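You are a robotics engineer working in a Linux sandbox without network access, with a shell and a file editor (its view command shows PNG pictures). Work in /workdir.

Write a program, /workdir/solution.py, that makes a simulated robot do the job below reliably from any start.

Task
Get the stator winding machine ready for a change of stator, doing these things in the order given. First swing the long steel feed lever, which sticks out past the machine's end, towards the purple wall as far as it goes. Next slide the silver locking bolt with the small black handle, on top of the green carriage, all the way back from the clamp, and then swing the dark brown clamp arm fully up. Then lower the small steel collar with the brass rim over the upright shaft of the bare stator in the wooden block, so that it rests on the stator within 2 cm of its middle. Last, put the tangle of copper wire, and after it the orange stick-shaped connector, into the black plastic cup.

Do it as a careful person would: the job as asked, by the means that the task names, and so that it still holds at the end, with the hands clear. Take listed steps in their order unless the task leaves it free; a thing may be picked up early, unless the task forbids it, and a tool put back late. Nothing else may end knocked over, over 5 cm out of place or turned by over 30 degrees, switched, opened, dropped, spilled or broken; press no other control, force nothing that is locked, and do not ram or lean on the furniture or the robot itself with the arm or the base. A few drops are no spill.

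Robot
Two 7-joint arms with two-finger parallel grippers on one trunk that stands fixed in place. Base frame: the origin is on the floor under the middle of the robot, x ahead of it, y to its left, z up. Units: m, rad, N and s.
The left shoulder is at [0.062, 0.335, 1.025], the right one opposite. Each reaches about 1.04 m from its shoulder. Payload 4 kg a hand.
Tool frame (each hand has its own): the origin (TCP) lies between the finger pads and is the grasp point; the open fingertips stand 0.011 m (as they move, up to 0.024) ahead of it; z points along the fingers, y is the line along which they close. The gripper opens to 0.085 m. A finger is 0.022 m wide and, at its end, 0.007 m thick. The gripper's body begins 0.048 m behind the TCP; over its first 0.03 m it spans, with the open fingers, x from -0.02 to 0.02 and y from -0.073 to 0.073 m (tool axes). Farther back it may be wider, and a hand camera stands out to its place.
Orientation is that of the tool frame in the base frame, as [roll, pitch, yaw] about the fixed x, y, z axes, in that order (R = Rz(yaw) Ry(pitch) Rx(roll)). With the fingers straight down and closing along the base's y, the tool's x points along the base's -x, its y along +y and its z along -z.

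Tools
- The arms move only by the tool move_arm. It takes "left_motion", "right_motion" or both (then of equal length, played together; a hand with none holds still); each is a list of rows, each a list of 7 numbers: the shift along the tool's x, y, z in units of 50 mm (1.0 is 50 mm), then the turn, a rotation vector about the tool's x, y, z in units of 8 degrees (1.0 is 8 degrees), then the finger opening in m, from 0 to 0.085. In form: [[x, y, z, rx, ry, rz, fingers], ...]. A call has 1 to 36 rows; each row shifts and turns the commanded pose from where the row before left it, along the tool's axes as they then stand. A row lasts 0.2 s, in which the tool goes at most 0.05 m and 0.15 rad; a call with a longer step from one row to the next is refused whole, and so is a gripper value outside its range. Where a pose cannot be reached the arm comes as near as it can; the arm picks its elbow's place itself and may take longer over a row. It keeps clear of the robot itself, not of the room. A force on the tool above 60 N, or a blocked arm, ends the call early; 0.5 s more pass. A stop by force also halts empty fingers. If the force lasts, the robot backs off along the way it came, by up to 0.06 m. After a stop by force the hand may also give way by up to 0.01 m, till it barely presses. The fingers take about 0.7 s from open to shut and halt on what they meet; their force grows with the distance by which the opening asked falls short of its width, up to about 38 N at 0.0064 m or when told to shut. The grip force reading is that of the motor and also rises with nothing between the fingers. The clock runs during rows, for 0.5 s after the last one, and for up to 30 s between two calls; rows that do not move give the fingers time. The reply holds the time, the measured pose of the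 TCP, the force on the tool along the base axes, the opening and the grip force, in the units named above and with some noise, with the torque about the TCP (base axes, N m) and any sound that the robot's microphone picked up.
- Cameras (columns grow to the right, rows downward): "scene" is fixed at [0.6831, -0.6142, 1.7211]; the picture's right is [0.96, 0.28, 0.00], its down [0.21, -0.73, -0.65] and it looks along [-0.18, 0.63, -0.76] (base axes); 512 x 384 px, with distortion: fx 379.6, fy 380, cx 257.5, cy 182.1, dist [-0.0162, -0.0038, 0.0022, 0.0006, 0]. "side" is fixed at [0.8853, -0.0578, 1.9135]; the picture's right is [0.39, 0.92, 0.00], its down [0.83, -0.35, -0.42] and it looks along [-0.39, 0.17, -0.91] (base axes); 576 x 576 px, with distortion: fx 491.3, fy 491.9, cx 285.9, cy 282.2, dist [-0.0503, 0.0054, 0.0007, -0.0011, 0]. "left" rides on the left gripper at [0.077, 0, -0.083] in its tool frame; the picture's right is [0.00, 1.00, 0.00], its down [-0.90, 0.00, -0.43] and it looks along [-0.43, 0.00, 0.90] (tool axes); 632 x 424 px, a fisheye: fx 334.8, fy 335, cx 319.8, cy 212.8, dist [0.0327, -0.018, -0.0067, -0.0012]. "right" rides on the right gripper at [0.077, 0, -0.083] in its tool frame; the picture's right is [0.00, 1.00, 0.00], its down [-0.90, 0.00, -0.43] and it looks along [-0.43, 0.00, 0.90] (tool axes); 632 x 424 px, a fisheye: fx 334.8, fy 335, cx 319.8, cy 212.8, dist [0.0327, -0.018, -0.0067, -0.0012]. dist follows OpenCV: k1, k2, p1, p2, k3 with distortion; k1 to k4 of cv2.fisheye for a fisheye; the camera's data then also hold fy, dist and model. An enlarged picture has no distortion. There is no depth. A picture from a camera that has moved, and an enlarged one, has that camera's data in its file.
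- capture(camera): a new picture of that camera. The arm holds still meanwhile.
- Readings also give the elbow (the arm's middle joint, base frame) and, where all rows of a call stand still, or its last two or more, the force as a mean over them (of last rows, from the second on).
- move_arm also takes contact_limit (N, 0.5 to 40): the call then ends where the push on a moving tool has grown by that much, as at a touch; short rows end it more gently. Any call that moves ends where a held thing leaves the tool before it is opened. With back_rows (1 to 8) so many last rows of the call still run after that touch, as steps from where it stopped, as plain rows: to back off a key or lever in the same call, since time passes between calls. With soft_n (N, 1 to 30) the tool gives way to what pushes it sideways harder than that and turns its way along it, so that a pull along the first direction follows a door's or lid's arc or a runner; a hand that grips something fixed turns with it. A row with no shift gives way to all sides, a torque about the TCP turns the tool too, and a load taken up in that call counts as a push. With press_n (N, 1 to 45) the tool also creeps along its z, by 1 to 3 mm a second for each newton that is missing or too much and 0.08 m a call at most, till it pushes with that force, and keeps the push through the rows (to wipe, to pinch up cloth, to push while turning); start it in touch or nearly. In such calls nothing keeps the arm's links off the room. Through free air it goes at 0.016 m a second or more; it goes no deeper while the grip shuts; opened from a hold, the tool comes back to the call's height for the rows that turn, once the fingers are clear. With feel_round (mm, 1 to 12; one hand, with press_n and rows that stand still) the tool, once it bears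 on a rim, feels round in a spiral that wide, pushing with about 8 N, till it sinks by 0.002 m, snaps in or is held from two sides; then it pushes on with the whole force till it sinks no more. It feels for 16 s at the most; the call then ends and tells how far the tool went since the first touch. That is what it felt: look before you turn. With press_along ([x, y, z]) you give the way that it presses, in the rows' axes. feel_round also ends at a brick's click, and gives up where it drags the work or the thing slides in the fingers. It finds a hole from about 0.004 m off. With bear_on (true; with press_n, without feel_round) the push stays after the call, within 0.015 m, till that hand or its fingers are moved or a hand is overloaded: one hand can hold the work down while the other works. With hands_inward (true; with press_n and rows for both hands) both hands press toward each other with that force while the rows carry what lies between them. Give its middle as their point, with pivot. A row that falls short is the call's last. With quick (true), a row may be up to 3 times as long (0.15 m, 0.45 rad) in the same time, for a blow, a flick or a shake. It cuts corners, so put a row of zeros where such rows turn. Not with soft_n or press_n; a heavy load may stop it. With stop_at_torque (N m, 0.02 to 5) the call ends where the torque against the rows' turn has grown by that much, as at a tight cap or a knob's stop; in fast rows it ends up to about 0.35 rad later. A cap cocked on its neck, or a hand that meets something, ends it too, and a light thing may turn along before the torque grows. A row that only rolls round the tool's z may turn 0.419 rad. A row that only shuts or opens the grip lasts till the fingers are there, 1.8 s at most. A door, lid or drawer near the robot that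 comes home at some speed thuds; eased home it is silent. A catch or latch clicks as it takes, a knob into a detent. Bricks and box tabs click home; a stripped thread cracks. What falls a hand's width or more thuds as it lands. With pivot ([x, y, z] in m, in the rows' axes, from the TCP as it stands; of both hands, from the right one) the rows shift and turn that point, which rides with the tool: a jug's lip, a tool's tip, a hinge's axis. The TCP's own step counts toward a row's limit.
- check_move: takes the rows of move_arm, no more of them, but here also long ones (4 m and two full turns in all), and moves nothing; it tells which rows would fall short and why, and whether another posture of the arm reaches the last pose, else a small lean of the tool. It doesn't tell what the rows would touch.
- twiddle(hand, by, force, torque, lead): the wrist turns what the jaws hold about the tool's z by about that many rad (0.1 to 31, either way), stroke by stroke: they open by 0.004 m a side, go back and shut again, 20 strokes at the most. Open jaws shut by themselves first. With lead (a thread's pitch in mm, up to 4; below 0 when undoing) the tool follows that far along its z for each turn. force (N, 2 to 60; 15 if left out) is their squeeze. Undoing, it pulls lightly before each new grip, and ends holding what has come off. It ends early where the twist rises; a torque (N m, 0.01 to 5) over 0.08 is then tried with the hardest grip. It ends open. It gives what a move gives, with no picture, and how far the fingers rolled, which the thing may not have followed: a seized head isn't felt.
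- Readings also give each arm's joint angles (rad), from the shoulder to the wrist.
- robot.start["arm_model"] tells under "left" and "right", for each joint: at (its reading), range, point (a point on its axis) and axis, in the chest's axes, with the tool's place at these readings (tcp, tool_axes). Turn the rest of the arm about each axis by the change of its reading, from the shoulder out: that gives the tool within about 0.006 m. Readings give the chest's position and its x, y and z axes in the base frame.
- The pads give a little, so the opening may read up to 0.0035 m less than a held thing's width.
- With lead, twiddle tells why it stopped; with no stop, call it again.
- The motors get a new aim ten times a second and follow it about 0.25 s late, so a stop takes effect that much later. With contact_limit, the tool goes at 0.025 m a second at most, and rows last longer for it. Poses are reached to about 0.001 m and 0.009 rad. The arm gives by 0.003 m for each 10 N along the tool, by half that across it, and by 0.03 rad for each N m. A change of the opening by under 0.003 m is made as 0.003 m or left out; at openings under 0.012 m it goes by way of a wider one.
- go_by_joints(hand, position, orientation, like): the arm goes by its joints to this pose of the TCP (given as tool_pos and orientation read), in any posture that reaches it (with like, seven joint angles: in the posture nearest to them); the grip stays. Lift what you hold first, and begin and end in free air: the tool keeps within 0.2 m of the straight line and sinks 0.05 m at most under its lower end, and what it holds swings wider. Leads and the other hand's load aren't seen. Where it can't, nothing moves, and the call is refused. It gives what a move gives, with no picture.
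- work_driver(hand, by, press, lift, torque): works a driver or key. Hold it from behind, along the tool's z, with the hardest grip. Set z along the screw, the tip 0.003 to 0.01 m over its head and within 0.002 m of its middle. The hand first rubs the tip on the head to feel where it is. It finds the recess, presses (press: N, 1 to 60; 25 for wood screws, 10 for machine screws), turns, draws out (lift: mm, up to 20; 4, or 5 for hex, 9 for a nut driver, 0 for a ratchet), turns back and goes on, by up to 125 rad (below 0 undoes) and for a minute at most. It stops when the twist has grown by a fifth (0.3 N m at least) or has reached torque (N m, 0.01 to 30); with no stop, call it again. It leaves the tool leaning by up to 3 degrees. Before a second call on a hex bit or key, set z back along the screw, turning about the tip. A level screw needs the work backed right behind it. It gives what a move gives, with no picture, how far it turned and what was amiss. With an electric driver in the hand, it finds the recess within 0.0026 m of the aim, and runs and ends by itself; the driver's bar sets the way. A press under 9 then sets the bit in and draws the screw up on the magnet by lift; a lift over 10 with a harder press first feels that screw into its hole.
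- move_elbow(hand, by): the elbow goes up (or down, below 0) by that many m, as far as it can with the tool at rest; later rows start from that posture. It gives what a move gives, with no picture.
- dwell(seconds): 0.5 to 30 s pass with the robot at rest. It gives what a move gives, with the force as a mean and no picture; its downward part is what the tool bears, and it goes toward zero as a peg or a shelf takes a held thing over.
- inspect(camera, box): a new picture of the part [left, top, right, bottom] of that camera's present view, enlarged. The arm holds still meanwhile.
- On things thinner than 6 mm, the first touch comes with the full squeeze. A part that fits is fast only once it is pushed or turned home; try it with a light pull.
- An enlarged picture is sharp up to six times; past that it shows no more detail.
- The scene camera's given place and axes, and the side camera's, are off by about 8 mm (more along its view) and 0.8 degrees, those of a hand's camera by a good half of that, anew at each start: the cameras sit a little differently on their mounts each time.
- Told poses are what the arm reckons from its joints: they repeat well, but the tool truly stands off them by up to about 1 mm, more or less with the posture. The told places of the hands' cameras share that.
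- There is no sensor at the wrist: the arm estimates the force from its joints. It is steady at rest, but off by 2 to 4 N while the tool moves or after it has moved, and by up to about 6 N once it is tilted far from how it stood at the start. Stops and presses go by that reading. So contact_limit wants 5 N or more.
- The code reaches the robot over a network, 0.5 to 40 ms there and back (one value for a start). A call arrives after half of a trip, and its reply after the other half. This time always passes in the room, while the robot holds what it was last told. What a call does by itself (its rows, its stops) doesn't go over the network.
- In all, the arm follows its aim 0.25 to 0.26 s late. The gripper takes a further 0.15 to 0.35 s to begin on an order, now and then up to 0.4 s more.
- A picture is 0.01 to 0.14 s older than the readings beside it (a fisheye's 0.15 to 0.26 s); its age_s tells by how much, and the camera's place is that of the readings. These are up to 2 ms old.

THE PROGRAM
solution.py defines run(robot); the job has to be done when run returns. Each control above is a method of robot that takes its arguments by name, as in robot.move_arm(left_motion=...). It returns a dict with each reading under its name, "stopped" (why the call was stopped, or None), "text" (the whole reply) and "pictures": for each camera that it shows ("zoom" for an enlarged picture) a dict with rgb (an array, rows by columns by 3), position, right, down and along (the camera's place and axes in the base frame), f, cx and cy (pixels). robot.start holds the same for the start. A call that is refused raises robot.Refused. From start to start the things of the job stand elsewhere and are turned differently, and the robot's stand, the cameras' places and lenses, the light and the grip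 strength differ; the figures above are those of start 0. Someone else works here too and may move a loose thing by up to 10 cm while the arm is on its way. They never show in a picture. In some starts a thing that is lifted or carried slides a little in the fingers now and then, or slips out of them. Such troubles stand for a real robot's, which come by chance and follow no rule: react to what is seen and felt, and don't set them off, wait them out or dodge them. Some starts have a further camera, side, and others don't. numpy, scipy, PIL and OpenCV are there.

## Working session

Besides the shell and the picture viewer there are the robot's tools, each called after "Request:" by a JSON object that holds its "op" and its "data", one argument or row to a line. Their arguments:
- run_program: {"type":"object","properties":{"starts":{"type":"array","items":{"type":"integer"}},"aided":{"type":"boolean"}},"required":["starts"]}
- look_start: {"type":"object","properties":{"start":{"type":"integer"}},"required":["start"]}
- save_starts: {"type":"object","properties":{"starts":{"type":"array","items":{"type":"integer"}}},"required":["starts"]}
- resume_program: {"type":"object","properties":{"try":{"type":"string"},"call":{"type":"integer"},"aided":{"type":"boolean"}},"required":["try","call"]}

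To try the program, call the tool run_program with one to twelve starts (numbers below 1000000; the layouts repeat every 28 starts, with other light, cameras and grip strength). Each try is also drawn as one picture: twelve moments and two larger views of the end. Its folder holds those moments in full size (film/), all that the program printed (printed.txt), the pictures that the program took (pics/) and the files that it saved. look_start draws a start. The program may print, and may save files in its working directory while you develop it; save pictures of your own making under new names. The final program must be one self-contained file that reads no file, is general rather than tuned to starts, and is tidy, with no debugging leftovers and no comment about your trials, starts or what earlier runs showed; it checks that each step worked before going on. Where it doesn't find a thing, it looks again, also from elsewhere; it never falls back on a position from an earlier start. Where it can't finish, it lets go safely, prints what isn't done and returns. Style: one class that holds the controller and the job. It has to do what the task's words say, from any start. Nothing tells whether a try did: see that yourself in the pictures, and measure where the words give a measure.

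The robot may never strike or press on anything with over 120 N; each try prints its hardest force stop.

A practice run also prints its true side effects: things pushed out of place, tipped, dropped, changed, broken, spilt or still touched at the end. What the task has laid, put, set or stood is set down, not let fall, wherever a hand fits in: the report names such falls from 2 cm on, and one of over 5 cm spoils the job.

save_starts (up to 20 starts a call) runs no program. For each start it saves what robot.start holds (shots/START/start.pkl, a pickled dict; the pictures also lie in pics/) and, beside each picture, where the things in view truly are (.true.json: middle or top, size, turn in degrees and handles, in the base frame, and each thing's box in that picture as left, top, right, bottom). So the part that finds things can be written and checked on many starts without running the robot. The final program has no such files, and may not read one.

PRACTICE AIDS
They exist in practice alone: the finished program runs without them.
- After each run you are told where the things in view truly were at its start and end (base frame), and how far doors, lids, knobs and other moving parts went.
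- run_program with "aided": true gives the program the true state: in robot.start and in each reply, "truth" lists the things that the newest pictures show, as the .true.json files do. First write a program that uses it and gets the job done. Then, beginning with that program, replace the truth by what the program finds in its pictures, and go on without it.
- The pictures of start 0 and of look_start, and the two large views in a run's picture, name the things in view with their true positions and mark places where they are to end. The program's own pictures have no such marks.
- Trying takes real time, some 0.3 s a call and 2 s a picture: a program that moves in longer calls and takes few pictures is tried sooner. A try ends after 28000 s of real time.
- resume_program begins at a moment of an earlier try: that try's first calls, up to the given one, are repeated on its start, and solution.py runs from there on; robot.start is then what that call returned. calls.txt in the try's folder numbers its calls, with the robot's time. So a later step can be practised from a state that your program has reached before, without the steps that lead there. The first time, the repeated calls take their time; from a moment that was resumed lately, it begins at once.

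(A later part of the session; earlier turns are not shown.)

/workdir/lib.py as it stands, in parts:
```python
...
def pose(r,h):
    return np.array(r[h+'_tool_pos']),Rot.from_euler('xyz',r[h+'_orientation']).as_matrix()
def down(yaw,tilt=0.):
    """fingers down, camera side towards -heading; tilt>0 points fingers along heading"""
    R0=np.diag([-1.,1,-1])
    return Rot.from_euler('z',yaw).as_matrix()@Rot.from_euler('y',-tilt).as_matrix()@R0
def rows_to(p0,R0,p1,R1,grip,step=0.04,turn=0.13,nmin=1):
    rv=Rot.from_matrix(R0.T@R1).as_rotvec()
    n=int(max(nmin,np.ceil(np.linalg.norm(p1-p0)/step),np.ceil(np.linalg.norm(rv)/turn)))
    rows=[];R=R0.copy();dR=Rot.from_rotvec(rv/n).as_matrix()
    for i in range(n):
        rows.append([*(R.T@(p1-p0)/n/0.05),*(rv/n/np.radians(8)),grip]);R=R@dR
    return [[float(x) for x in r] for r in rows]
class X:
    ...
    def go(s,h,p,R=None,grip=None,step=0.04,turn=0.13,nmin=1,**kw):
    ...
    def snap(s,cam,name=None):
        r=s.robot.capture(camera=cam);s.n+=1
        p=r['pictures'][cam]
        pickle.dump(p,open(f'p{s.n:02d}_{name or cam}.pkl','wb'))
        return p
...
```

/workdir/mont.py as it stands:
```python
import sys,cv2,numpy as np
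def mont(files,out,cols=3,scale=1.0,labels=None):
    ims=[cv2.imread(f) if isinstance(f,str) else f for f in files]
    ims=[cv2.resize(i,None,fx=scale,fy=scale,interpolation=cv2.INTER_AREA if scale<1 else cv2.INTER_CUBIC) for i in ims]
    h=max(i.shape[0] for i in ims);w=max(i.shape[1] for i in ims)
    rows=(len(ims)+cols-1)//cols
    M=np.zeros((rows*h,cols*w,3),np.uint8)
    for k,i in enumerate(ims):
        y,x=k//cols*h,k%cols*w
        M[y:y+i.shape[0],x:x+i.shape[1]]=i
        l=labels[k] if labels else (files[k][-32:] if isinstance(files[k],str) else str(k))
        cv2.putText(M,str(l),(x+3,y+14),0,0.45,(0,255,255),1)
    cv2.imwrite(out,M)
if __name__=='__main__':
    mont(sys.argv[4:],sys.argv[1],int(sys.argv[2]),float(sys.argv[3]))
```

View /workdir/v/a.png

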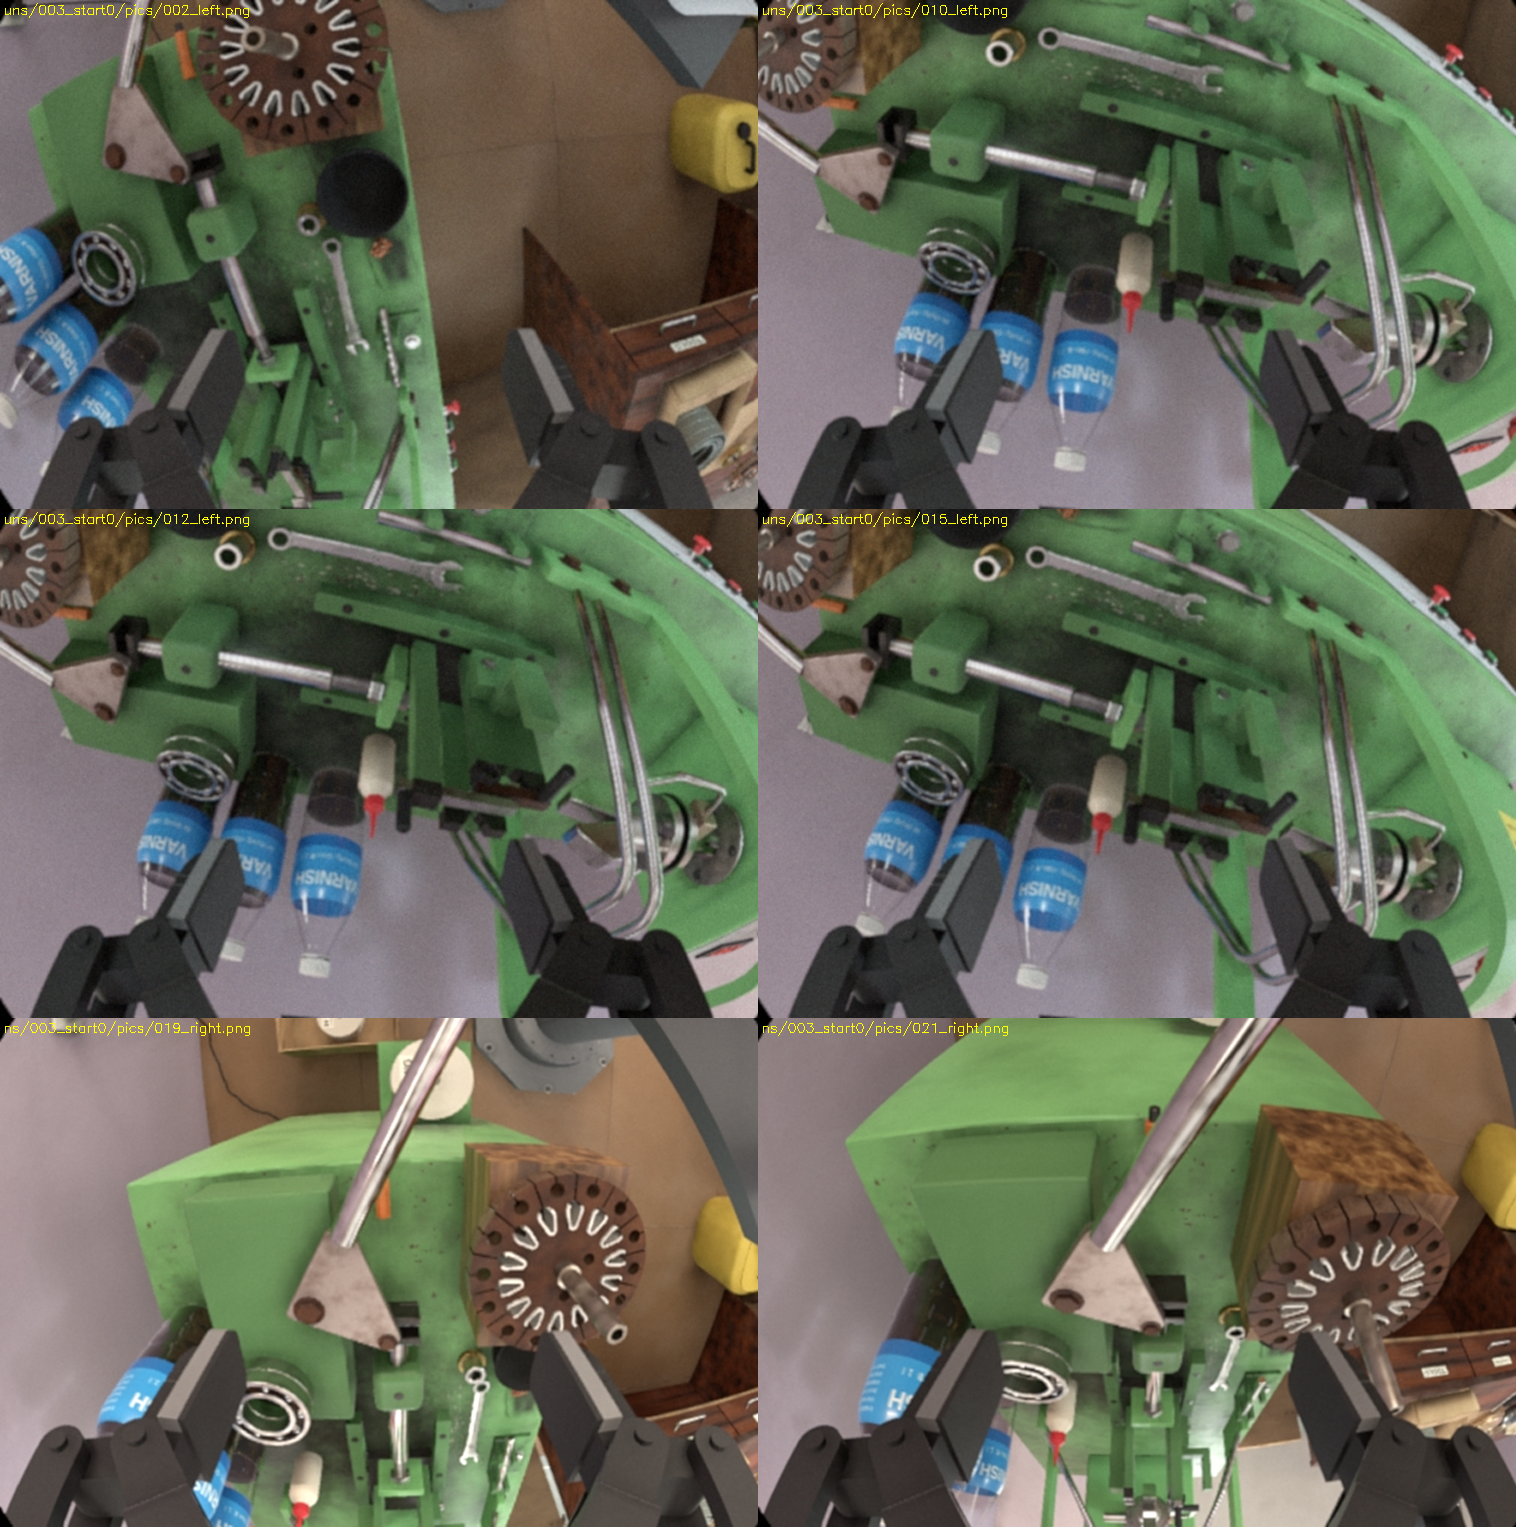

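```bash
cd /workdir; python3 - <<'E'
import cv2
from mont import mont
a=cv2.imread('runs/003_start0/pics/012_left.png')[170:310,300:500]
b=cv2.imread('runs/003_start0/pics/015_left.png')[170:310,280:480]
mont([a,b],'v/a.png',1,5)
E
cat > kin.py <<'E'
import numpy as np,pickle
from scipy.spatial.transform import Rotation as Rot
class Arm:
    def __init__(s,start,h):
        m=start['arm_model'][h]
        s.at=np.array(m['at']);s.lim=np.array(m['range']);s.pt=np.array(m['point'])+np.array(start['chest position']);s.ax=np.array(m['axis']);s.ax/=np.linalg.norm(s.ax,axis=1)[:,None]
        s.tcp=np.array(m['tcp'])+np.array(start['chest position']);s.R=np.array(m['tool_axes']).T
    def fk(s,q,full=False):
        R=np.eye(3);t=np.zeros(3);P=[];A=[]
        for i in range(7):
            P.append(R@s.pt[i]+t);A.append(R@s.ax[i])
            a=s.ax[i];K=np.array([[0,-a[2],a[1]],[a[2],0,-a[0]],[-a[1],a[0],0]]);d=q[i]-s.at[i]
            Ri=np.eye(3)+np.sin(d)*K+(1-np.cos(d))*K@K
            t=t+R@(s.pt[i]-Ri@s.pt[i]);R=R@Ri
        p=R@s.tcp+t
        if full:return p,R@s.R,np.array(P),np.array(A)
        return p,R@s.R
    def ik(s,p,R,q0,margin=0.03,it=80):
        q=np.array(q0,float)
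        for _ in range(it):
            pp,RR,P,A=s.fk(q,True)
            e=np.r_[p-pp,0.3*Rot.from_matrix(R@RR.T).as_rotvec()]
            if np.linalg.norm(e)<2e-4:break
            J=np.vstack([np.cross(A,pp-P).T,0.3*A.T])
            free=np.ones(7,bool)
            for k in range(3):
                Jf=J*free
                dq=Jf.T@np.linalg.solve(Jf@Jf.T+1e-4*np.eye(6),e)
                bad=((q>=s.lim[:,1]-margin-1e-6)&(dq>0))|((q<=s.lim[:,0]+margin+1e-6)&(dq<0))
                if not bad.any():break
                free&=~bad
            dq*=min(1,0.25/max(abs(dq).max(),1e-9))
            q=np.clip(q+dq,s.lim[:,0]+margin,s.lim[:,1]-margin)
        return q,np.linalg.norm(e)
E
python3 - <<'E'
import sys;sys.path.insert(0,'/workdir')
from kin import *
from lib import *
st=pickle.load(open('/workdir/shots/0/start.pkl','rb'))
a=Arm(st,'left')
print(a.fk([-0.93, 0.424, -1.597, 1.049, 0.482, 2.053, 2.714]))
print(a.fk([0.422, 0.661, 0.038, 0.428, -0.023, 2.051, 2.119]))
# max horizontal reach vs height and tilt
for tilt in (0,10,20,30,40,50,60,75,90):
    row=[]
    for z in (0.86,0.95,1.0,1.05,1.1,1.15,1.2,1.25):
        q=a.at;best=0
        for r in np.arange(0.4,1.1,0.01):
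            q,e=a.ik(np.array([0.062+r,0.335,z]),down(0,np.radians(tilt)),q)
            if e<1e-3:best=r
            elif best>0:break
        row.append(round(float(best),2))
    print(tilt,row)
E
```

```text
(array([0.39972051, 0.34989562, 1.24964447]), array([[-9.99993414e-01,  3.87911233e-03, -3.51326767e-04],
       [ 3.87930178e-03,  9.99993385e-01, -4.25109670e-04],
       [ 3.49955364e-04, -4.26749741e-04, -9.99999888e-01]]))
(array([0.5524795 , 0.11397901, 1.19269487]), array([[-8.13885661e-01, -5.81020326e-01,  2.74774848e-03],
       [-5.81016458e-01,  8.13890266e-01,  2.11509512e-03],
       [-3.46499885e-03,  1.24678359e-04, -9.99994028e-01]]))
0 [0.71, 0.69, 0.67, 0.65, 0.61, 0.57, 0.51, 0.4]
10 [0.77, 0.74, 0.72, 0.7, 0.67, 0.64, 0.6, 0.54]
20 [0.82, 0.8, 0.78, 0.76, 0.73, 0.7, 0.66, 0.62]
30 [0.87, 0.85, 0.84, 0.82, 0.8, 0.77, 0.73, 0.69]
40 [0.92, 0.91, 0.89, 0.88, 0.86, 0.83, 0.8, 0.76]
50 [0.96, 0.95, 0.93, 0.93, 0.91, 0.89, 0.86, 0.83]
60 [0.99, 0.98, 0.98, 0.96, 0.96, 0.94, 0.92, 0.89]
75 [1.01, 1.02, 1.02, 1.01, 1.0, 0.99, 0.55, 0.96]
90 [1.01, 1.02, 1.03, 1.03, 1.02, 1.02, 1.01, 0.99]
```

View /workdir/v/a.png

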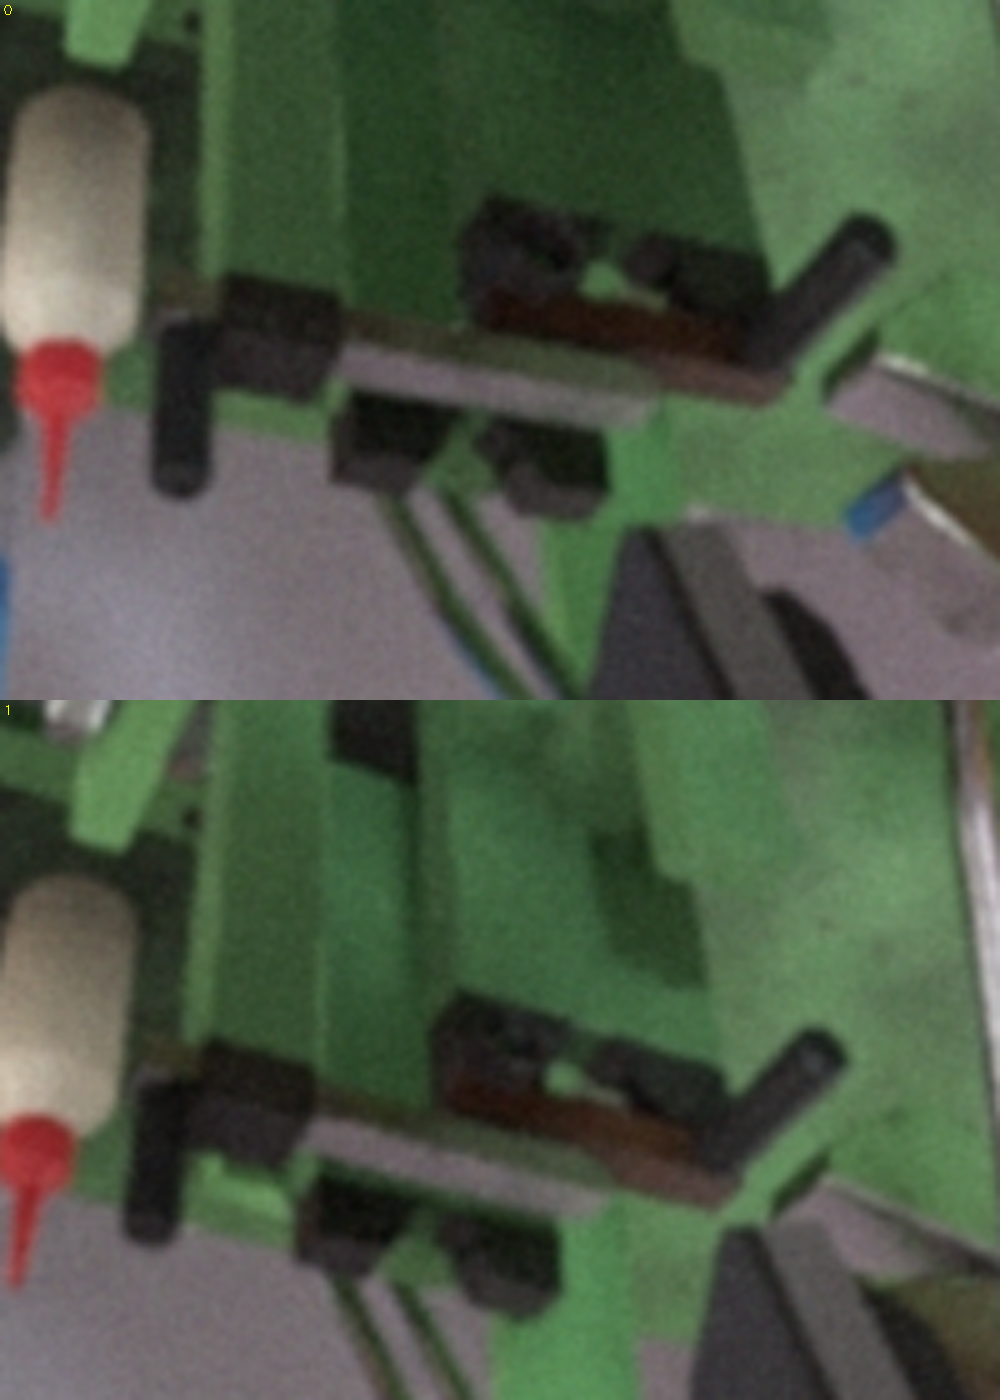

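```bash
cd /workdir; cat >> lib.py <<'E'
def frame(h,t=0.,spin=0.):
    h,t,spin=np.radians([h,t,spin])
    return Rot.from_euler('z',h).as_matrix()@Rot.from_euler('y',-t).as_matrix()@np.diag([1.,-1,-1])@Rot.from_euler('z',spin).as_matrix()
def path_rows(p0,R0,poses,grip,step=0.04,turn=0.13):
    rows=[]
    for p,R in poses:
        rows+=rows_to(p0,R0,np.array(p,float),R,grip,step,turn);p0,R0=np.array(p,float),R
    return rows
def _path(s,h,poses,grip=None,step=0.04,turn=0.13,**kw):
    p0,R0=pose(s.r,h)
    if grip is not None:s.grip[h]=grip
    rows=path_rows(p0,R0,poses,s.grip[h],step,turn)
    for i in range(0,len(rows),36):
        s.r=s.robot.move_arm(**{h+'_motion':rows[i:i+36]},**kw)
        if s.r['stopped']:break
    p1,R1=pose(s.r,h);p,R=poses[-1]
    print('path',h,np.round(p,4),'err',np.round((p1-p)*1000,1),'%.3f'%np.linalg.norm(Rot.from_matrix(R.T@R1).as_rotvec()),'F',s.r[h+'_ft_force'],'open',s.r[h+'_opening'],s.r[h+'_gripper_force'],s.r['stopped'],'t',s.r['time_s'],'q',s.r[h+'_joint angles'])
    return s.r
X.path=_path
def _snap(s,cam,name=None):
    r=s.robot.capture(camera=cam);s.n+=1
    p=dict(r['pictures'][cam]);p['truth']=r.get('truth')
    if cam in('left','right'):p['tool']=pose(r,cam);p['opening']=r[cam+'_opening']
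    pickle.dump(p,open(f'p{s.n:02d}_{name or cam}.pkl','wb'))
    return p
X.snap=_snap
E
cat > e2.py <<'E'
def run(robot):
    x=X(robot)
    o=np.array([0.682,-0.1165,0]);c=np.sqrt(.5)
    M=lambda u,v,z:o+np.array([c*(u-v),c*(u+v),z])
    # right: survey
    x.path('right',[([0.38,-0.25,1.2],frame(-180)),([0.4,-0.25,1.18],frame(-270)),([0.45,-0.25,1.15],frame(10,10))]);x.snap('right')
    x.go('right',M(-0.12,0.03,1.12),frame(20,30));x.snap('right')
    x.go('right',M(-0.10,-0.02,1.12),frame(20,30,-50));x.snap('right')
    x.go('right',M(-0.18,0.06,1.02),frame(45,50,0));x.snap('right')
    x.go('right',M(-0.18,0.06,1.10),frame(20,20,-50));x.snap('right')
    A=lambda a,r,z:M(r*np.cos(np.radians(a)),r*np.sin(np.radians(a)),z)
    x.go('right',A(152,0.26,1.02),frame(17),grip=0.06);x.snap('right')
    x.go('right',A(152,0.26,0.94),frame(17));x.snap('right')
    x.go('right',A(152,0.26,0.94),frame(17),grip=0.0);x.snap('right')
    x.go('right',A(152,0.26,0.94),frame(17),grip=0.03)
    for a0 in (152,162,172,182,192):
        x.path('right',[(A(a,0.26,0.94),frame(a-135)) for a in np.arange(a0+2,a0+11,2)])
    r=x.path('right',[(A(a,0.26,0.94),frame(a-135)) for a in np.arange(203,214,1)],contact_limit=15)
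    print(r['text'])
    x.snap('right');print(robot.capture(camera='side')['truth'])
    x.go('right',A(207,0.26,0.94),frame(72),grip=0.06)
    x.go('right',A(207,0.26,1.05),frame(72));x.snap('right')
    x.go('right',M(-0.12,0.06,1.05),frame(45,30),grip=0.085);x.snap('right')
    x.go('right',M(-0.15,0.066,0.97),frame(45,40));x.snap('right')
    x.go('right',M(-0.18,0.0,1.10),frame(30,20));x.snap('right')
    x.go('right',[0.4,-0.4,1.15],frame(0,10))
    # left: survey
    x.path('left',[([0.36,0.25,1.2],frame(180)),([0.4,0.25,1.2],frame(270)),([0.45,0.22,1.18],frame(-20,15))]);x.snap('left')
    x.go('left',M(0.0,0.24,1.15),frame(-35,25));x.snap('left')
    x.go('left',M(0.13,0.24,1.10),frame(-25,30));x.snap('left')
    x.go('left',M(0.13,0.24,1.10),frame(-25,30,60));x.snap('left')
    x.go('left',M(0.16,0.24,1.10),frame(-25,30,-60));x.snap('left')
    x.go('left',M(0.18,0.22,0.98),frame(-25,30));x.snap('left')
    x.go('left',M(0.27,0.22,1.12),frame(-25,50));x.snap('left')
    x.go('left',M(0.27,0.18,1.12),frame(-45,55));x.snap('left')
    x.go('left',M(0.27,0.20,1.04),frame(-45,90));x.snap('left')
    x.go('left',M(0.27,0.25,1.00),frame(-45,90,0));x.snap('left')
    x.go('left',M(0.27,0.25,1.05),frame(-45,90,-50));x.snap('left')
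    x.go('left',M(0.27,0.25,1.05),frame(-45,90,50));x.snap('left')
    x.go('left',M(0.22,0.25,1.10),frame(10,60,0));x.snap('left')
    x.snap('side');x.snap('scene')
E
cat lib.py e2.py > solution.py
```

```text
(no output)
```

Request:
{"op": "run_program", "data": {
  "starts": [0],
  "aided": true
}}

```text
start 0: the program crashed; ended at 6 s after 2 calls; force stops 0; side effects: none; picture: runs/004_start0/film.png
truly, at the start (base frame, m): feed lever middle [0.565, -0.142, 0.932], turned to 56.0 degrees (shut 0.0, open 56.0); clamp locking bolt middle [0.841, 0.195, 1.04], slid to 0.055 (shut 0.0, open 0.055); shaft clamp middle [0.879, 0.243, 1.025], turned to -0.0 degrees (shut 0.0, open 115.0); shaft spacer collar middle [0.658, 0.092, 0.865], turned -45.0 degrees; bare stator middle [0.506, -0.003, 0.981], turned -45.0 degrees; copper wire wad middle [0.646, 0.177, 0.855], turned -175.0 degrees; canopy black top [0.594, 0.12, 0.854], turned -45.0 degrees; orange lead connector middle [0.573, -0.132, 0.856], turned -45.0 degrees; wooden stator stand middle [0.506, -0.003, 0.9], turned 45.0 degrees; fan canopy middle [0.594, 0.12, 0.87], turned -45.0 degrees
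truly, at the end (base frame, m): feed lever middle [0.565, -0.142, 0.932], turned to 56.0 degrees (shut 0.0, open 56.0); clamp locking bolt middle [0.841, 0.195, 1.04], slid to 0.055 (shut 0.0, open 0.055); shaft clamp middle [0.879, 0.243, 1.025], turned to -0.0 degrees (shut 0.0, open 115.0); shaft spacer collar middle [0.658, 0.092, 0.865], turned -45.0 degrees; bare stator middle [0.506, -0.003, 0.981], turned -45.0 degrees; copper wire wad middle [0.646, 0.177, 0.855], turned -175.0 degrees; canopy black top [0.594, 0.12, 0.854], turned -45.0 degrees; orange lead connector middle [0.573, -0.132, 0.856], turned -45.0 degrees; wooden stator stand middle [0.506, -0.003, 0.9], turned 45.0 degrees; fan canopy middle [0.594, 0.12, 0.87], turned -45.0 degrees; open ball bearing middle [0.799, -0.08, 0.948], turned -25.0 degrees; open ball bearing middle [0.799, -0.08, 0.928], turned -45.0 degrees
truly, parts that move: feed lever turns from 0 (shut) to 56 (open) degrees: 56 at the start, 56 to 56 on the way, 56 at the end; clamp locking bolt slides from 0 (shut) to 55 (open) mm: 55 at the start, 55 to 55 on the way, 55 at the end; shaft clamp turns from 0 (shut) to 115 (open) degrees: -0 at the start, -0 to -0 on the way, -0 at the end
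path right [ 0.45 -0.25  1.15] err [-0.3  0.3  0.9] 0.002 F [-1.3, -1.0, -0.4] open 0.085 0.0 None t 6.4 q [0.374, 0.066, 0.187, 1.47, -0.01, 1.431, -0.014]
Traceback (most recent call last):
  File "solution.py", line 72, in run
    x.path('right',[([0.38,-0.25,1.2],frame(-180)),([0.4,-0.25,1.18],frame(-270)),([0.45,-0.25,1.15],frame(10,10))]);x.snap('right')
                                                                                                                     ~~~~~~^^^^^^^^^
  File "solution.py", line 63, in _snap
    if cam in('left','right'):p['tool']=pose(r,cam);p['opening']=r[cam+'_opening']
                                        ~~~~^^^^^^^
  File "solution.py", line 4, in pose
    return np.array(r[h+'_tool_pos']),Rot.from_euler('xyz',r[h+'_orientation']).as_matrix()
                    ~^^^^^^^^^^^^^^^
KeyError: 'right_tool_pos'
```

```bash
cd /workdir; sed -i "s/p\['tool'\]=pose(r,cam);p\['opening'\]=r\[cam+'_opening'\]/p['tool']=pose(s.r,cam);p['opening']=s.r[cam+'_opening']/" lib.py; cat lib.py e2.py > solution.py
```

```text
(no output)
```

Request:
{"op": "run_program", "data": {
  "starts": [0],
  "aided": true
}}

```text
start 0: the program ran to its end; ended at 74 s after 63 calls; force stops 0; side effects: none; picture: runs/005_start0/film.png
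truly, at the start (base frame, m): feed lever middle [0.565, -0.142, 0.932], turned to 56.0 degrees (shut 0.0, open 56.0); clamp locking bolt middle [0.841, 0.195, 1.04], slid to 0.055 (shut 0.0, open 0.055); shaft clamp middle [0.879, 0.243, 1.025], turned to -0.0 degrees (shut 0.0, open 115.0); shaft spacer collar middle [0.658, 0.092, 0.865], turned -45.0 degrees; bare stator middle [0.506, -0.003, 0.981], turned -45.0 degrees; copper wire wad middle [0.646, 0.177, 0.855], turned -175.0 degrees; canopy black top [0.594, 0.12, 0.854], turned -45.0 degrees; orange lead connector middle [0.573, -0.132, 0.856], turned -45.0 degrees; wooden stator stand middle [0.506, -0.003, 0.9], turned 45.0 degrees; fan canopy middle [0.594, 0.12, 0.87], turned -45.0 degrees
truly, at the end (base frame, m): feed lever middle [0.638, -0.228, 0.932], turned to -0.0 degrees (shut 0.0, open 56.0); clamp locking bolt middle [0.791, 0.145, 1.04], slid to 0.055 (shut 0.0, open 0.055); shaft clamp middle [0.829, 0.194, 1.025], turned to -0.0 degrees (shut 0.0, open 115.0); shaft spacer collar middle [0.658, 0.092, 0.865], turned -45.0 degrees; bare stator middle [0.506, -0.003, 0.981], turned -45.0 degrees; copper wire wad middle [0.646, 0.177, 0.855], turned -175.0 degrees; canopy black top [0.594, 0.12, 0.854], turned -45.0 degrees; orange lead connector middle [0.573, -0.132, 0.856], turned -45.0 degrees; spanner middle [0.728, 0.184, 0.854], turned 45.0 degrees; stator slide middle [0.817, 0.127, 0.912], slid to -0.0 (shut 0.0, open 0.07); fan canopy middle [0.594, 0.12, 0.87], turned -45.0 degrees; wooden stator stand middle [0.506, -0.003, 0.9], turned 45.0 degrees; open ball bearing middle [0.799, -0.08, 0.948], turned -25.0 degrees; open ball bearing middle [0.799, -0.08, 0.928], turned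 -45.0 degrees; machine oil bottle middle [0.947, 0.064, 0.917], turned -45.0 degrees; varnish bottle cap middle [0.995, -0.033, 1.113], turned -135.0 degrees
truly, parts that move: feed lever turns from 0 (shut) to 56 (open) degrees: 56 at the start, -0 to 56 on the way, -0 at the end; clamp locking bolt slides from 0 (shut) to 55 (open) mm: 55 at the start, 55 to 55 on the way, 55 at the end; shaft clamp turns from 0 (shut) to 115 (open) degrees: -0 at the start, -0 to -0 on the way, -0 at the end; stator slide slides from 0 (shut) to 70 (open) mm: -0 at the start, -0 to -0 on the way, -0 at the end; winding flyer turns from 0 (shut) to 360 (open) degrees: 0 at the start, 0 to 0 on the way, 0 at the end
2, 0.0, -0.7] open 0.085 0.0 None t 35.6 q [-0.6, 0.38, -0.82, 2.086, -0.578, 0.267, 1.206] []
go right [ 0.5547 -0.2438  1.1   ] err [-0.2 -0.9  0.4] 0.006 F [-1.8, -0.2, -1.6] open 0.085 0.1 None t 37.1 q [-0.08, 0.23, -0.199, 1.487, -0.112, 1.108, 0.452] []
go right [ 0.4  -0.4   1.15] err [-0.1 -0.6  0.6] 0.004 F [-0.3, 1.3, -1.8] open 0.085 0.1 None t 39.0 q [-0.257, -0.049, -0.01, 1.588, -0.044, 1.431, 0.25] []
path left [0.45 0.22 1.18] err [ 0.1 -0.4  0.3] 0.006 F [-1.3, 1.4, -0.5] open 0.085 0.1 None t 44.8 q [0.375, 0.03, 0.131, 1.435, -0.035, 1.419, 0.101]
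go left [0.5123 0.0532 1.15  ] err [-0.6  1.3 -0.8] 0.007 F [-0.3, 2.1, 1.4] open 0.085 0.1 None t 47.1 q [0.515, 0.201, -0.012, 1.396, -0.037, 1.108, 0.099] []
go left [0.6042 0.1451 1.1   ] err [-0.4 -1.5  0.7] 0.005 F [0.8, 1.0, -0.3] open 0.085 0.0 None t 49.4 q [0.375, 0.271, 0.112, 1.497, -0.138, 0.862, 0.223] []
go left [0.6042 0.1451 1.1   ] err [ 0.7  0.2 -1. ] 0.004 F [-0.8, 0.9, 0.2] open 0.085 0.0 None t 51.8 q [0.208, 0.281, -0.099, 1.489, -0.058, 0.86, 1.213] []
go left [0.6254 0.1663 1.1   ] err [-0.7  0.3  1.4] 0.004 F [-1.5, 1.0, 0.6] open 0.085 0.1 None t 55.7 q [0.421, 0.305, 0.279, 1.456, -0.278, 0.895, -0.667] []
go left [0.6537 0.1663 0.98  ] err [-0.5  0.5 -0.5] 0.005 F [-2.1, 2.8, 1.1] open 0.085 0.0 None t 58.1 q [0.222, 0.464, 0.014, 1.62, -0.22, 0.553, 0.382] []
go left [0.7174 0.23   1.12  ] err [ 0.9  0.5 -1.5] 0.008 F [-0.7, 1.7, 1.7] open 0.085 0.1 None t 60.4 q [-0.18, 0.372, -0.25, 1.532, -0.504, 0.492, 0.775] []
go left [0.7456 0.2017 1.12  ] err [-0.   0.4  0.5] 0.011 F [-1.6, 2.5, 2.3] open 0.085 0.1 None t 61.8 q [-0.405, 0.571, -0.525, 1.349, -0.641, 0.667, 1.222] []
go left [0.7315 0.2158 1.04  ] err [-0.6  0.6  1. ] 0.002 F [0.5, 4.6, 1.5] open 0.085 0.0 None t 63.6 q [-0.92, 1.587, -1.602, 1.773, -0.504, -0.077, 2.086] []
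go left [0.6961 0.2512 1.    ] err [ 1.1 -0.5  0. ] 0.006 F [1.3, 5.1, 1.8] open 0.085 0.0 None t 65.3 q [-1.04, 1.663, -1.553, 1.852, -0.443, -0.028, 2.107] []
go left [0.6961 0.2512 1.05  ] err [-0.4  0.4 -0.1] 0.003 F [1.0, 4.3, 2.2] open 0.085 0.0 None t 67.5 q [-1.042, 1.573, -1.609, 1.857, -0.899, -0.045, 1.587] []
go left [0.6961 0.2512 1.05  ] err [-0.1  0.1 -0.9] 0.007 F [0.9, 4.7, 2.7] open 0.085 0.1 None t 70.9 q [-1.042, 1.55, -1.58, 1.857, 0.052, -0.03, 2.374] []
go left [0.6608 0.2158 1.1   ] err [-0.1 -0.2  0.5] 0.008 F [0.6, 0.4, 1.4] open 0.085 0.0 None t 73.9 q [-0.391, 1.066, -1.805, 1.859, -1.077, -1.731, 1.543] []
```

```bash
cd /workdir; grep -v "^\[{" runs/005_start0/printed.txt | head -48 | cut -c1-230; ls runs/005_start0/pics | grep png | tr '\n' ' '; python3 mont.py v/a.png 3 1 $(ls runs/005_start0/pics/0*_right.png | tail -n +2); python3 mont.py v/b.png 3 1 $(ls runs/005_start0/pics/0*_left.png | tail -n +2| head -12)
```

```text
path right [ 0.45 -0.25  1.15] err [-0.5  0.   1. ] 0.005 F [-1.2, -1.1, -0.2] open 0.085 0.0 None t 6.3 q [0.372, 0.065, 0.187, 1.473, -0.012, 1.428, -0.01]
go right [ 0.5759 -0.1801  1.12  ] err [ 0.5  0.3 -0.4] 0.006 F [-1.9, 0.0, 0.2] open 0.085 0.1 None t 7.7 q [0.421, 0.175, 0.206, 1.56, -0.124, 0.897, 0.178] []
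go right [ 0.6254 -0.2014  1.12  ] err [-0.3 -0.  -0.4] 0.002 F [-1.4, -0.5, -1.2] open 0.085 0.2 None t 9.8 q [0.227, 0.274, 0.068, 1.431, -0.134, 0.923, 1.107] []
go right [ 0.5123 -0.2014  1.02  ] err [-0.3 -0.   0.5] 0.005 F [-3.2, 0.3, 0.2] open 0.085 0.0 None t 11.8 q [-0.546, 0.182, -0.464, 2.192, -1.319, 0.585, 1.981] []
go right [ 0.5123 -0.2014  1.1   ] err [0.6 0.4 0.2] 0.007 F [-0.6, -0.3, -0.2] open 0.085 0.0 None t 14.0 q [0.072, 0.141, -0.208, 1.595, -0.005, 1.061, 0.956] []
go right [ 0.4334 -0.1925  1.02  ] err [-0.4  0.  -0.9] 0.004 F [-0.5, -0.8, 0.1] open 0.0605 0.0 None t 16.2 q [0.257, 0.248, -0.12, 1.663, 0.035, 1.234, -0.089] []
go right [ 0.4334 -0.1925  0.94  ] err [ 0.  -0.8  0.3] 0.005 F [0.2, -0.9, 0.1] open 0.0605 0.0 None t 17.2 q [0.26, 0.335, -0.119, 1.82, 0.051, 0.991, -0.103] []
go right [ 0.4334 -0.1925  0.94  ] err [ 0.7 -0.3  0.7] 0.006 F [0.2, -2.7, 0.2] open 0.0222 38.1 None t 18.5 q [0.253, 0.332, -0.12, 1.822, 0.042, 0.986, -0.094] []
go right [ 0.4334 -0.1925  0.94  ] err [-0.6  0.7 -0.2] 0.006 F [-0.5, -1.0, 0.0] open 0.03 0.0 None t 19.8 q [0.265, 0.332, -0.119, 1.827, 0.052, 0.983, -0.11] []
path right [ 0.4503 -0.2345  0.94  ] err [ 0.3  0.2 -0.2] 0.004 F [-0.3, 1.5, -0.8] open 0.0304 0.9 None t 21.3 q [0.133, 0.346, -0.134, 1.808, 0.051, 0.995, 0.182]
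path right [ 0.4744 -0.273   0.94  ] err [-0.1 -0.1  0. ] 0.004 F [-2.1, 2.3, 0.0] open 0.0304 1.4 None t 22.8 q [0.021, 0.375, -0.154, 1.761, 0.066, 1.005, 0.447]
path right [ 0.5047 -0.3067  0.94  ] err [0.5 0.3 0.3] 0.002 F [-2.8, 0.3, -0.3] open 0.0304 0.4 None t 24.4 q [-0.073, 0.436, -0.176, 1.669, 0.087, 1.045, 0.688]
path right [ 0.5404 -0.3346  0.94  ] err [ 0.1 -0.6 -0.5] 0.006 F [-2.3, 1.5, -1.3] open 0.0304 0.5 None t 25.9 q [-0.143, 0.515, -0.204, 1.539, 0.115, 1.103, 0.906]
path right [ 0.5804 -0.3558  0.94  ] err [-0.   0.5  0. ] 0.007 F [-2.0, 1.9, -1.5] open 0.0304 1.3 None t 27.4 q [-0.197, 0.602, -0.243, 1.391, 0.141, 1.164, 1.114]
path right [ 0.6279 -0.3708  0.94  ] err [-18.1   4.8  -1. ] 0.034 F [-3.3, 0.2, 0.6] open 0.0308 2.0 stopped in row 10 (right hand): the force on the tool changed by as much as was asked; the commanded pose now lies on the row's 
time_s: 30.1
left_tool_pos: [0.3318, 0.1773, 1.1771]
left_orientation: [3.141, 0.0, -3.14]
left_ft_force: [0.7, 0.6, 0.7]
left_torque: [-0.16, 0.11, -0.05]
left_opening: 0.085
left_gripper_force: 0.0
left_joint angles: [0.443, 0.002, -0.065, 1.438, 0.0, 1.702, 2.632]
left_elbow: [0.0631, 0.3352, 1.446]
right_tool_pos: [0.6098, -0.366, 0.939]
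right_orientation: [-3.133, 0.0, 1.328]
right_ft_force: [-3.3, 0.2, 0.6]
right_torque: [0.03, -0.09, 0.07]
right_opening: 0.0308
right_gripper_force: 2.0
right_joint angles: [-0.213, 0.682, -0.271, 1.253, 0.176, 1.237, 1.269]
right_elbow: [0.3172, -0.391, 1.3522]
right joints allow a turn about the tool's z of: [5.061, -2.269]
chest position: [0.0, 0.0001, 1.0246]
chest axes: [[1.0, 0.0, 0.0001], [0.0, 1.0, 0.0], [-0.0001, 0.0, 1.0]]
heard: click
stopped in row 10 (right hand): the force on the tool changed by as much as was asked; the commanded pose now lies on the row's line, as far along as the tool got
go right [ 0.6017 -0.3638  0.94  ] err [ 1.2 -0.8  0.5] 0.006 F [-0.6, -0.8, -0.3] open 0.0608 0.1 None t 31.4 q [-0.202, 0.653, -0.253, 1.297, 0.168, 1.208, 1.197] []
go right [ 0.6017 -0.3638  1.05  ] err [-0.3  0.1  0.9] 0.007 F [-0.5, 0.4, -0.1] open 0.0608 0.0 None t 32.6 q [-0.194, 0.586, -0.262, 1.056, 0.148, 1.511, 1.222] []
go right [ 0.5547 -0.1589  1.05  ] err [ 0.5 -0.8  0.2] 0.009 F [-1.6, 0.0, -1.3] open 0.085 0.2 None t 34.4 q [-0.131, 0.262, -0.363, 1.696, -0.271, 0.78, 0.731] []
go right [ 0.5293 -0.1759  0.97  ] err [ 0.2  1.3 -0.4] 0.003 F [-2.2, 0.0, -0.7] open 0.085 0.0 None t 35.6 q [-0.6, 0.38, -0.82, 2.086, -0.578, 0.267, 1.206] []
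go right [ 0.5547 -0.2438  1.1   ] err [-0.2 -0.9  0.4] 0.006 F [-1.8, -0.2, -1.6] open 0.085 0.1 None t 37.1 q [-0.08, 0.23, -0.199, 1.487, -0.112, 1.108, 0.452] []
go right [ 0.4  -0.4   1.15] err [-0.1 -0.6  0.6] 0.004 F [-0.3, 1.3, -1.8] open 0.085 0.1 None t 39.0 q [-0.257, -0.049, -0.01, 1.588, -0.044, 1.431, 0.25] []
path left [0.45 0.22 1.18] err [ 0.1 -0.4  0.3] 0.006 F [-1.3, 1.4, -0.5] open 0.085 0.1 None t 44.8 q [0.375, 0.03, 0.131, 1.435, -0.035, 1.419, 0.101]
go left [0.5123 0.0532 1.15  ] err [-0.6  1.3 -0.8] 0.007 F [-0.3, 2.1, 1.4] open 0.085 0.1 None t 47.1 q [0.515, 0.201, -0.012, 1.396, -0.037, 1.108, 0.099] []
go left [0.6042 0.1451 1.1   ] err [-0.4 -1.5  0.7] 0.005 F [0.8, 1.0, -0.3] open 0.085 0.0 None t 49.4 q [0.375, 0.271, 0.112, 1.497, -0.138, 0.862, 0.223] []
go left [0.6042 0.1451 1.1   ] err [ 0.7  0.2 -1. ] 0.004 F [-0.8, 0.9, 0.2] open 0.085 0.0 None t 51.8 q [0.208, 0.281, -0.099, 1.489, -0.058, 0.86, 1.213] []
go left [0.6254 0.1663 1.1   ] err [-0.7  0.3  1.4] 0.004 F [-1.5, 1.0, 0.6] open 0.085 0.1 None t 55.7 q [0.421, 0.305, 0.279, 1.456, -0.278, 0.895, -0.667] []
000_left.png 000_right.png 000_scene.png 000_side.png 003_right.png 005_right.png 007_right.png 010_right.png 012_right.png 014_right.png 017_right.png 019_right.png 029_right.png 030_side.png 033_right.png 035_right.png 038_right.png 040_right.png 044_left.png 046_left.png 048_left.png 051_left.png 053_left.png 056_left.png 058_left.png 060_left.png 063_left.png 065_left.png 067_left.png 070_left.png 072_left.png 073_side.png 074_scene.png 
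```

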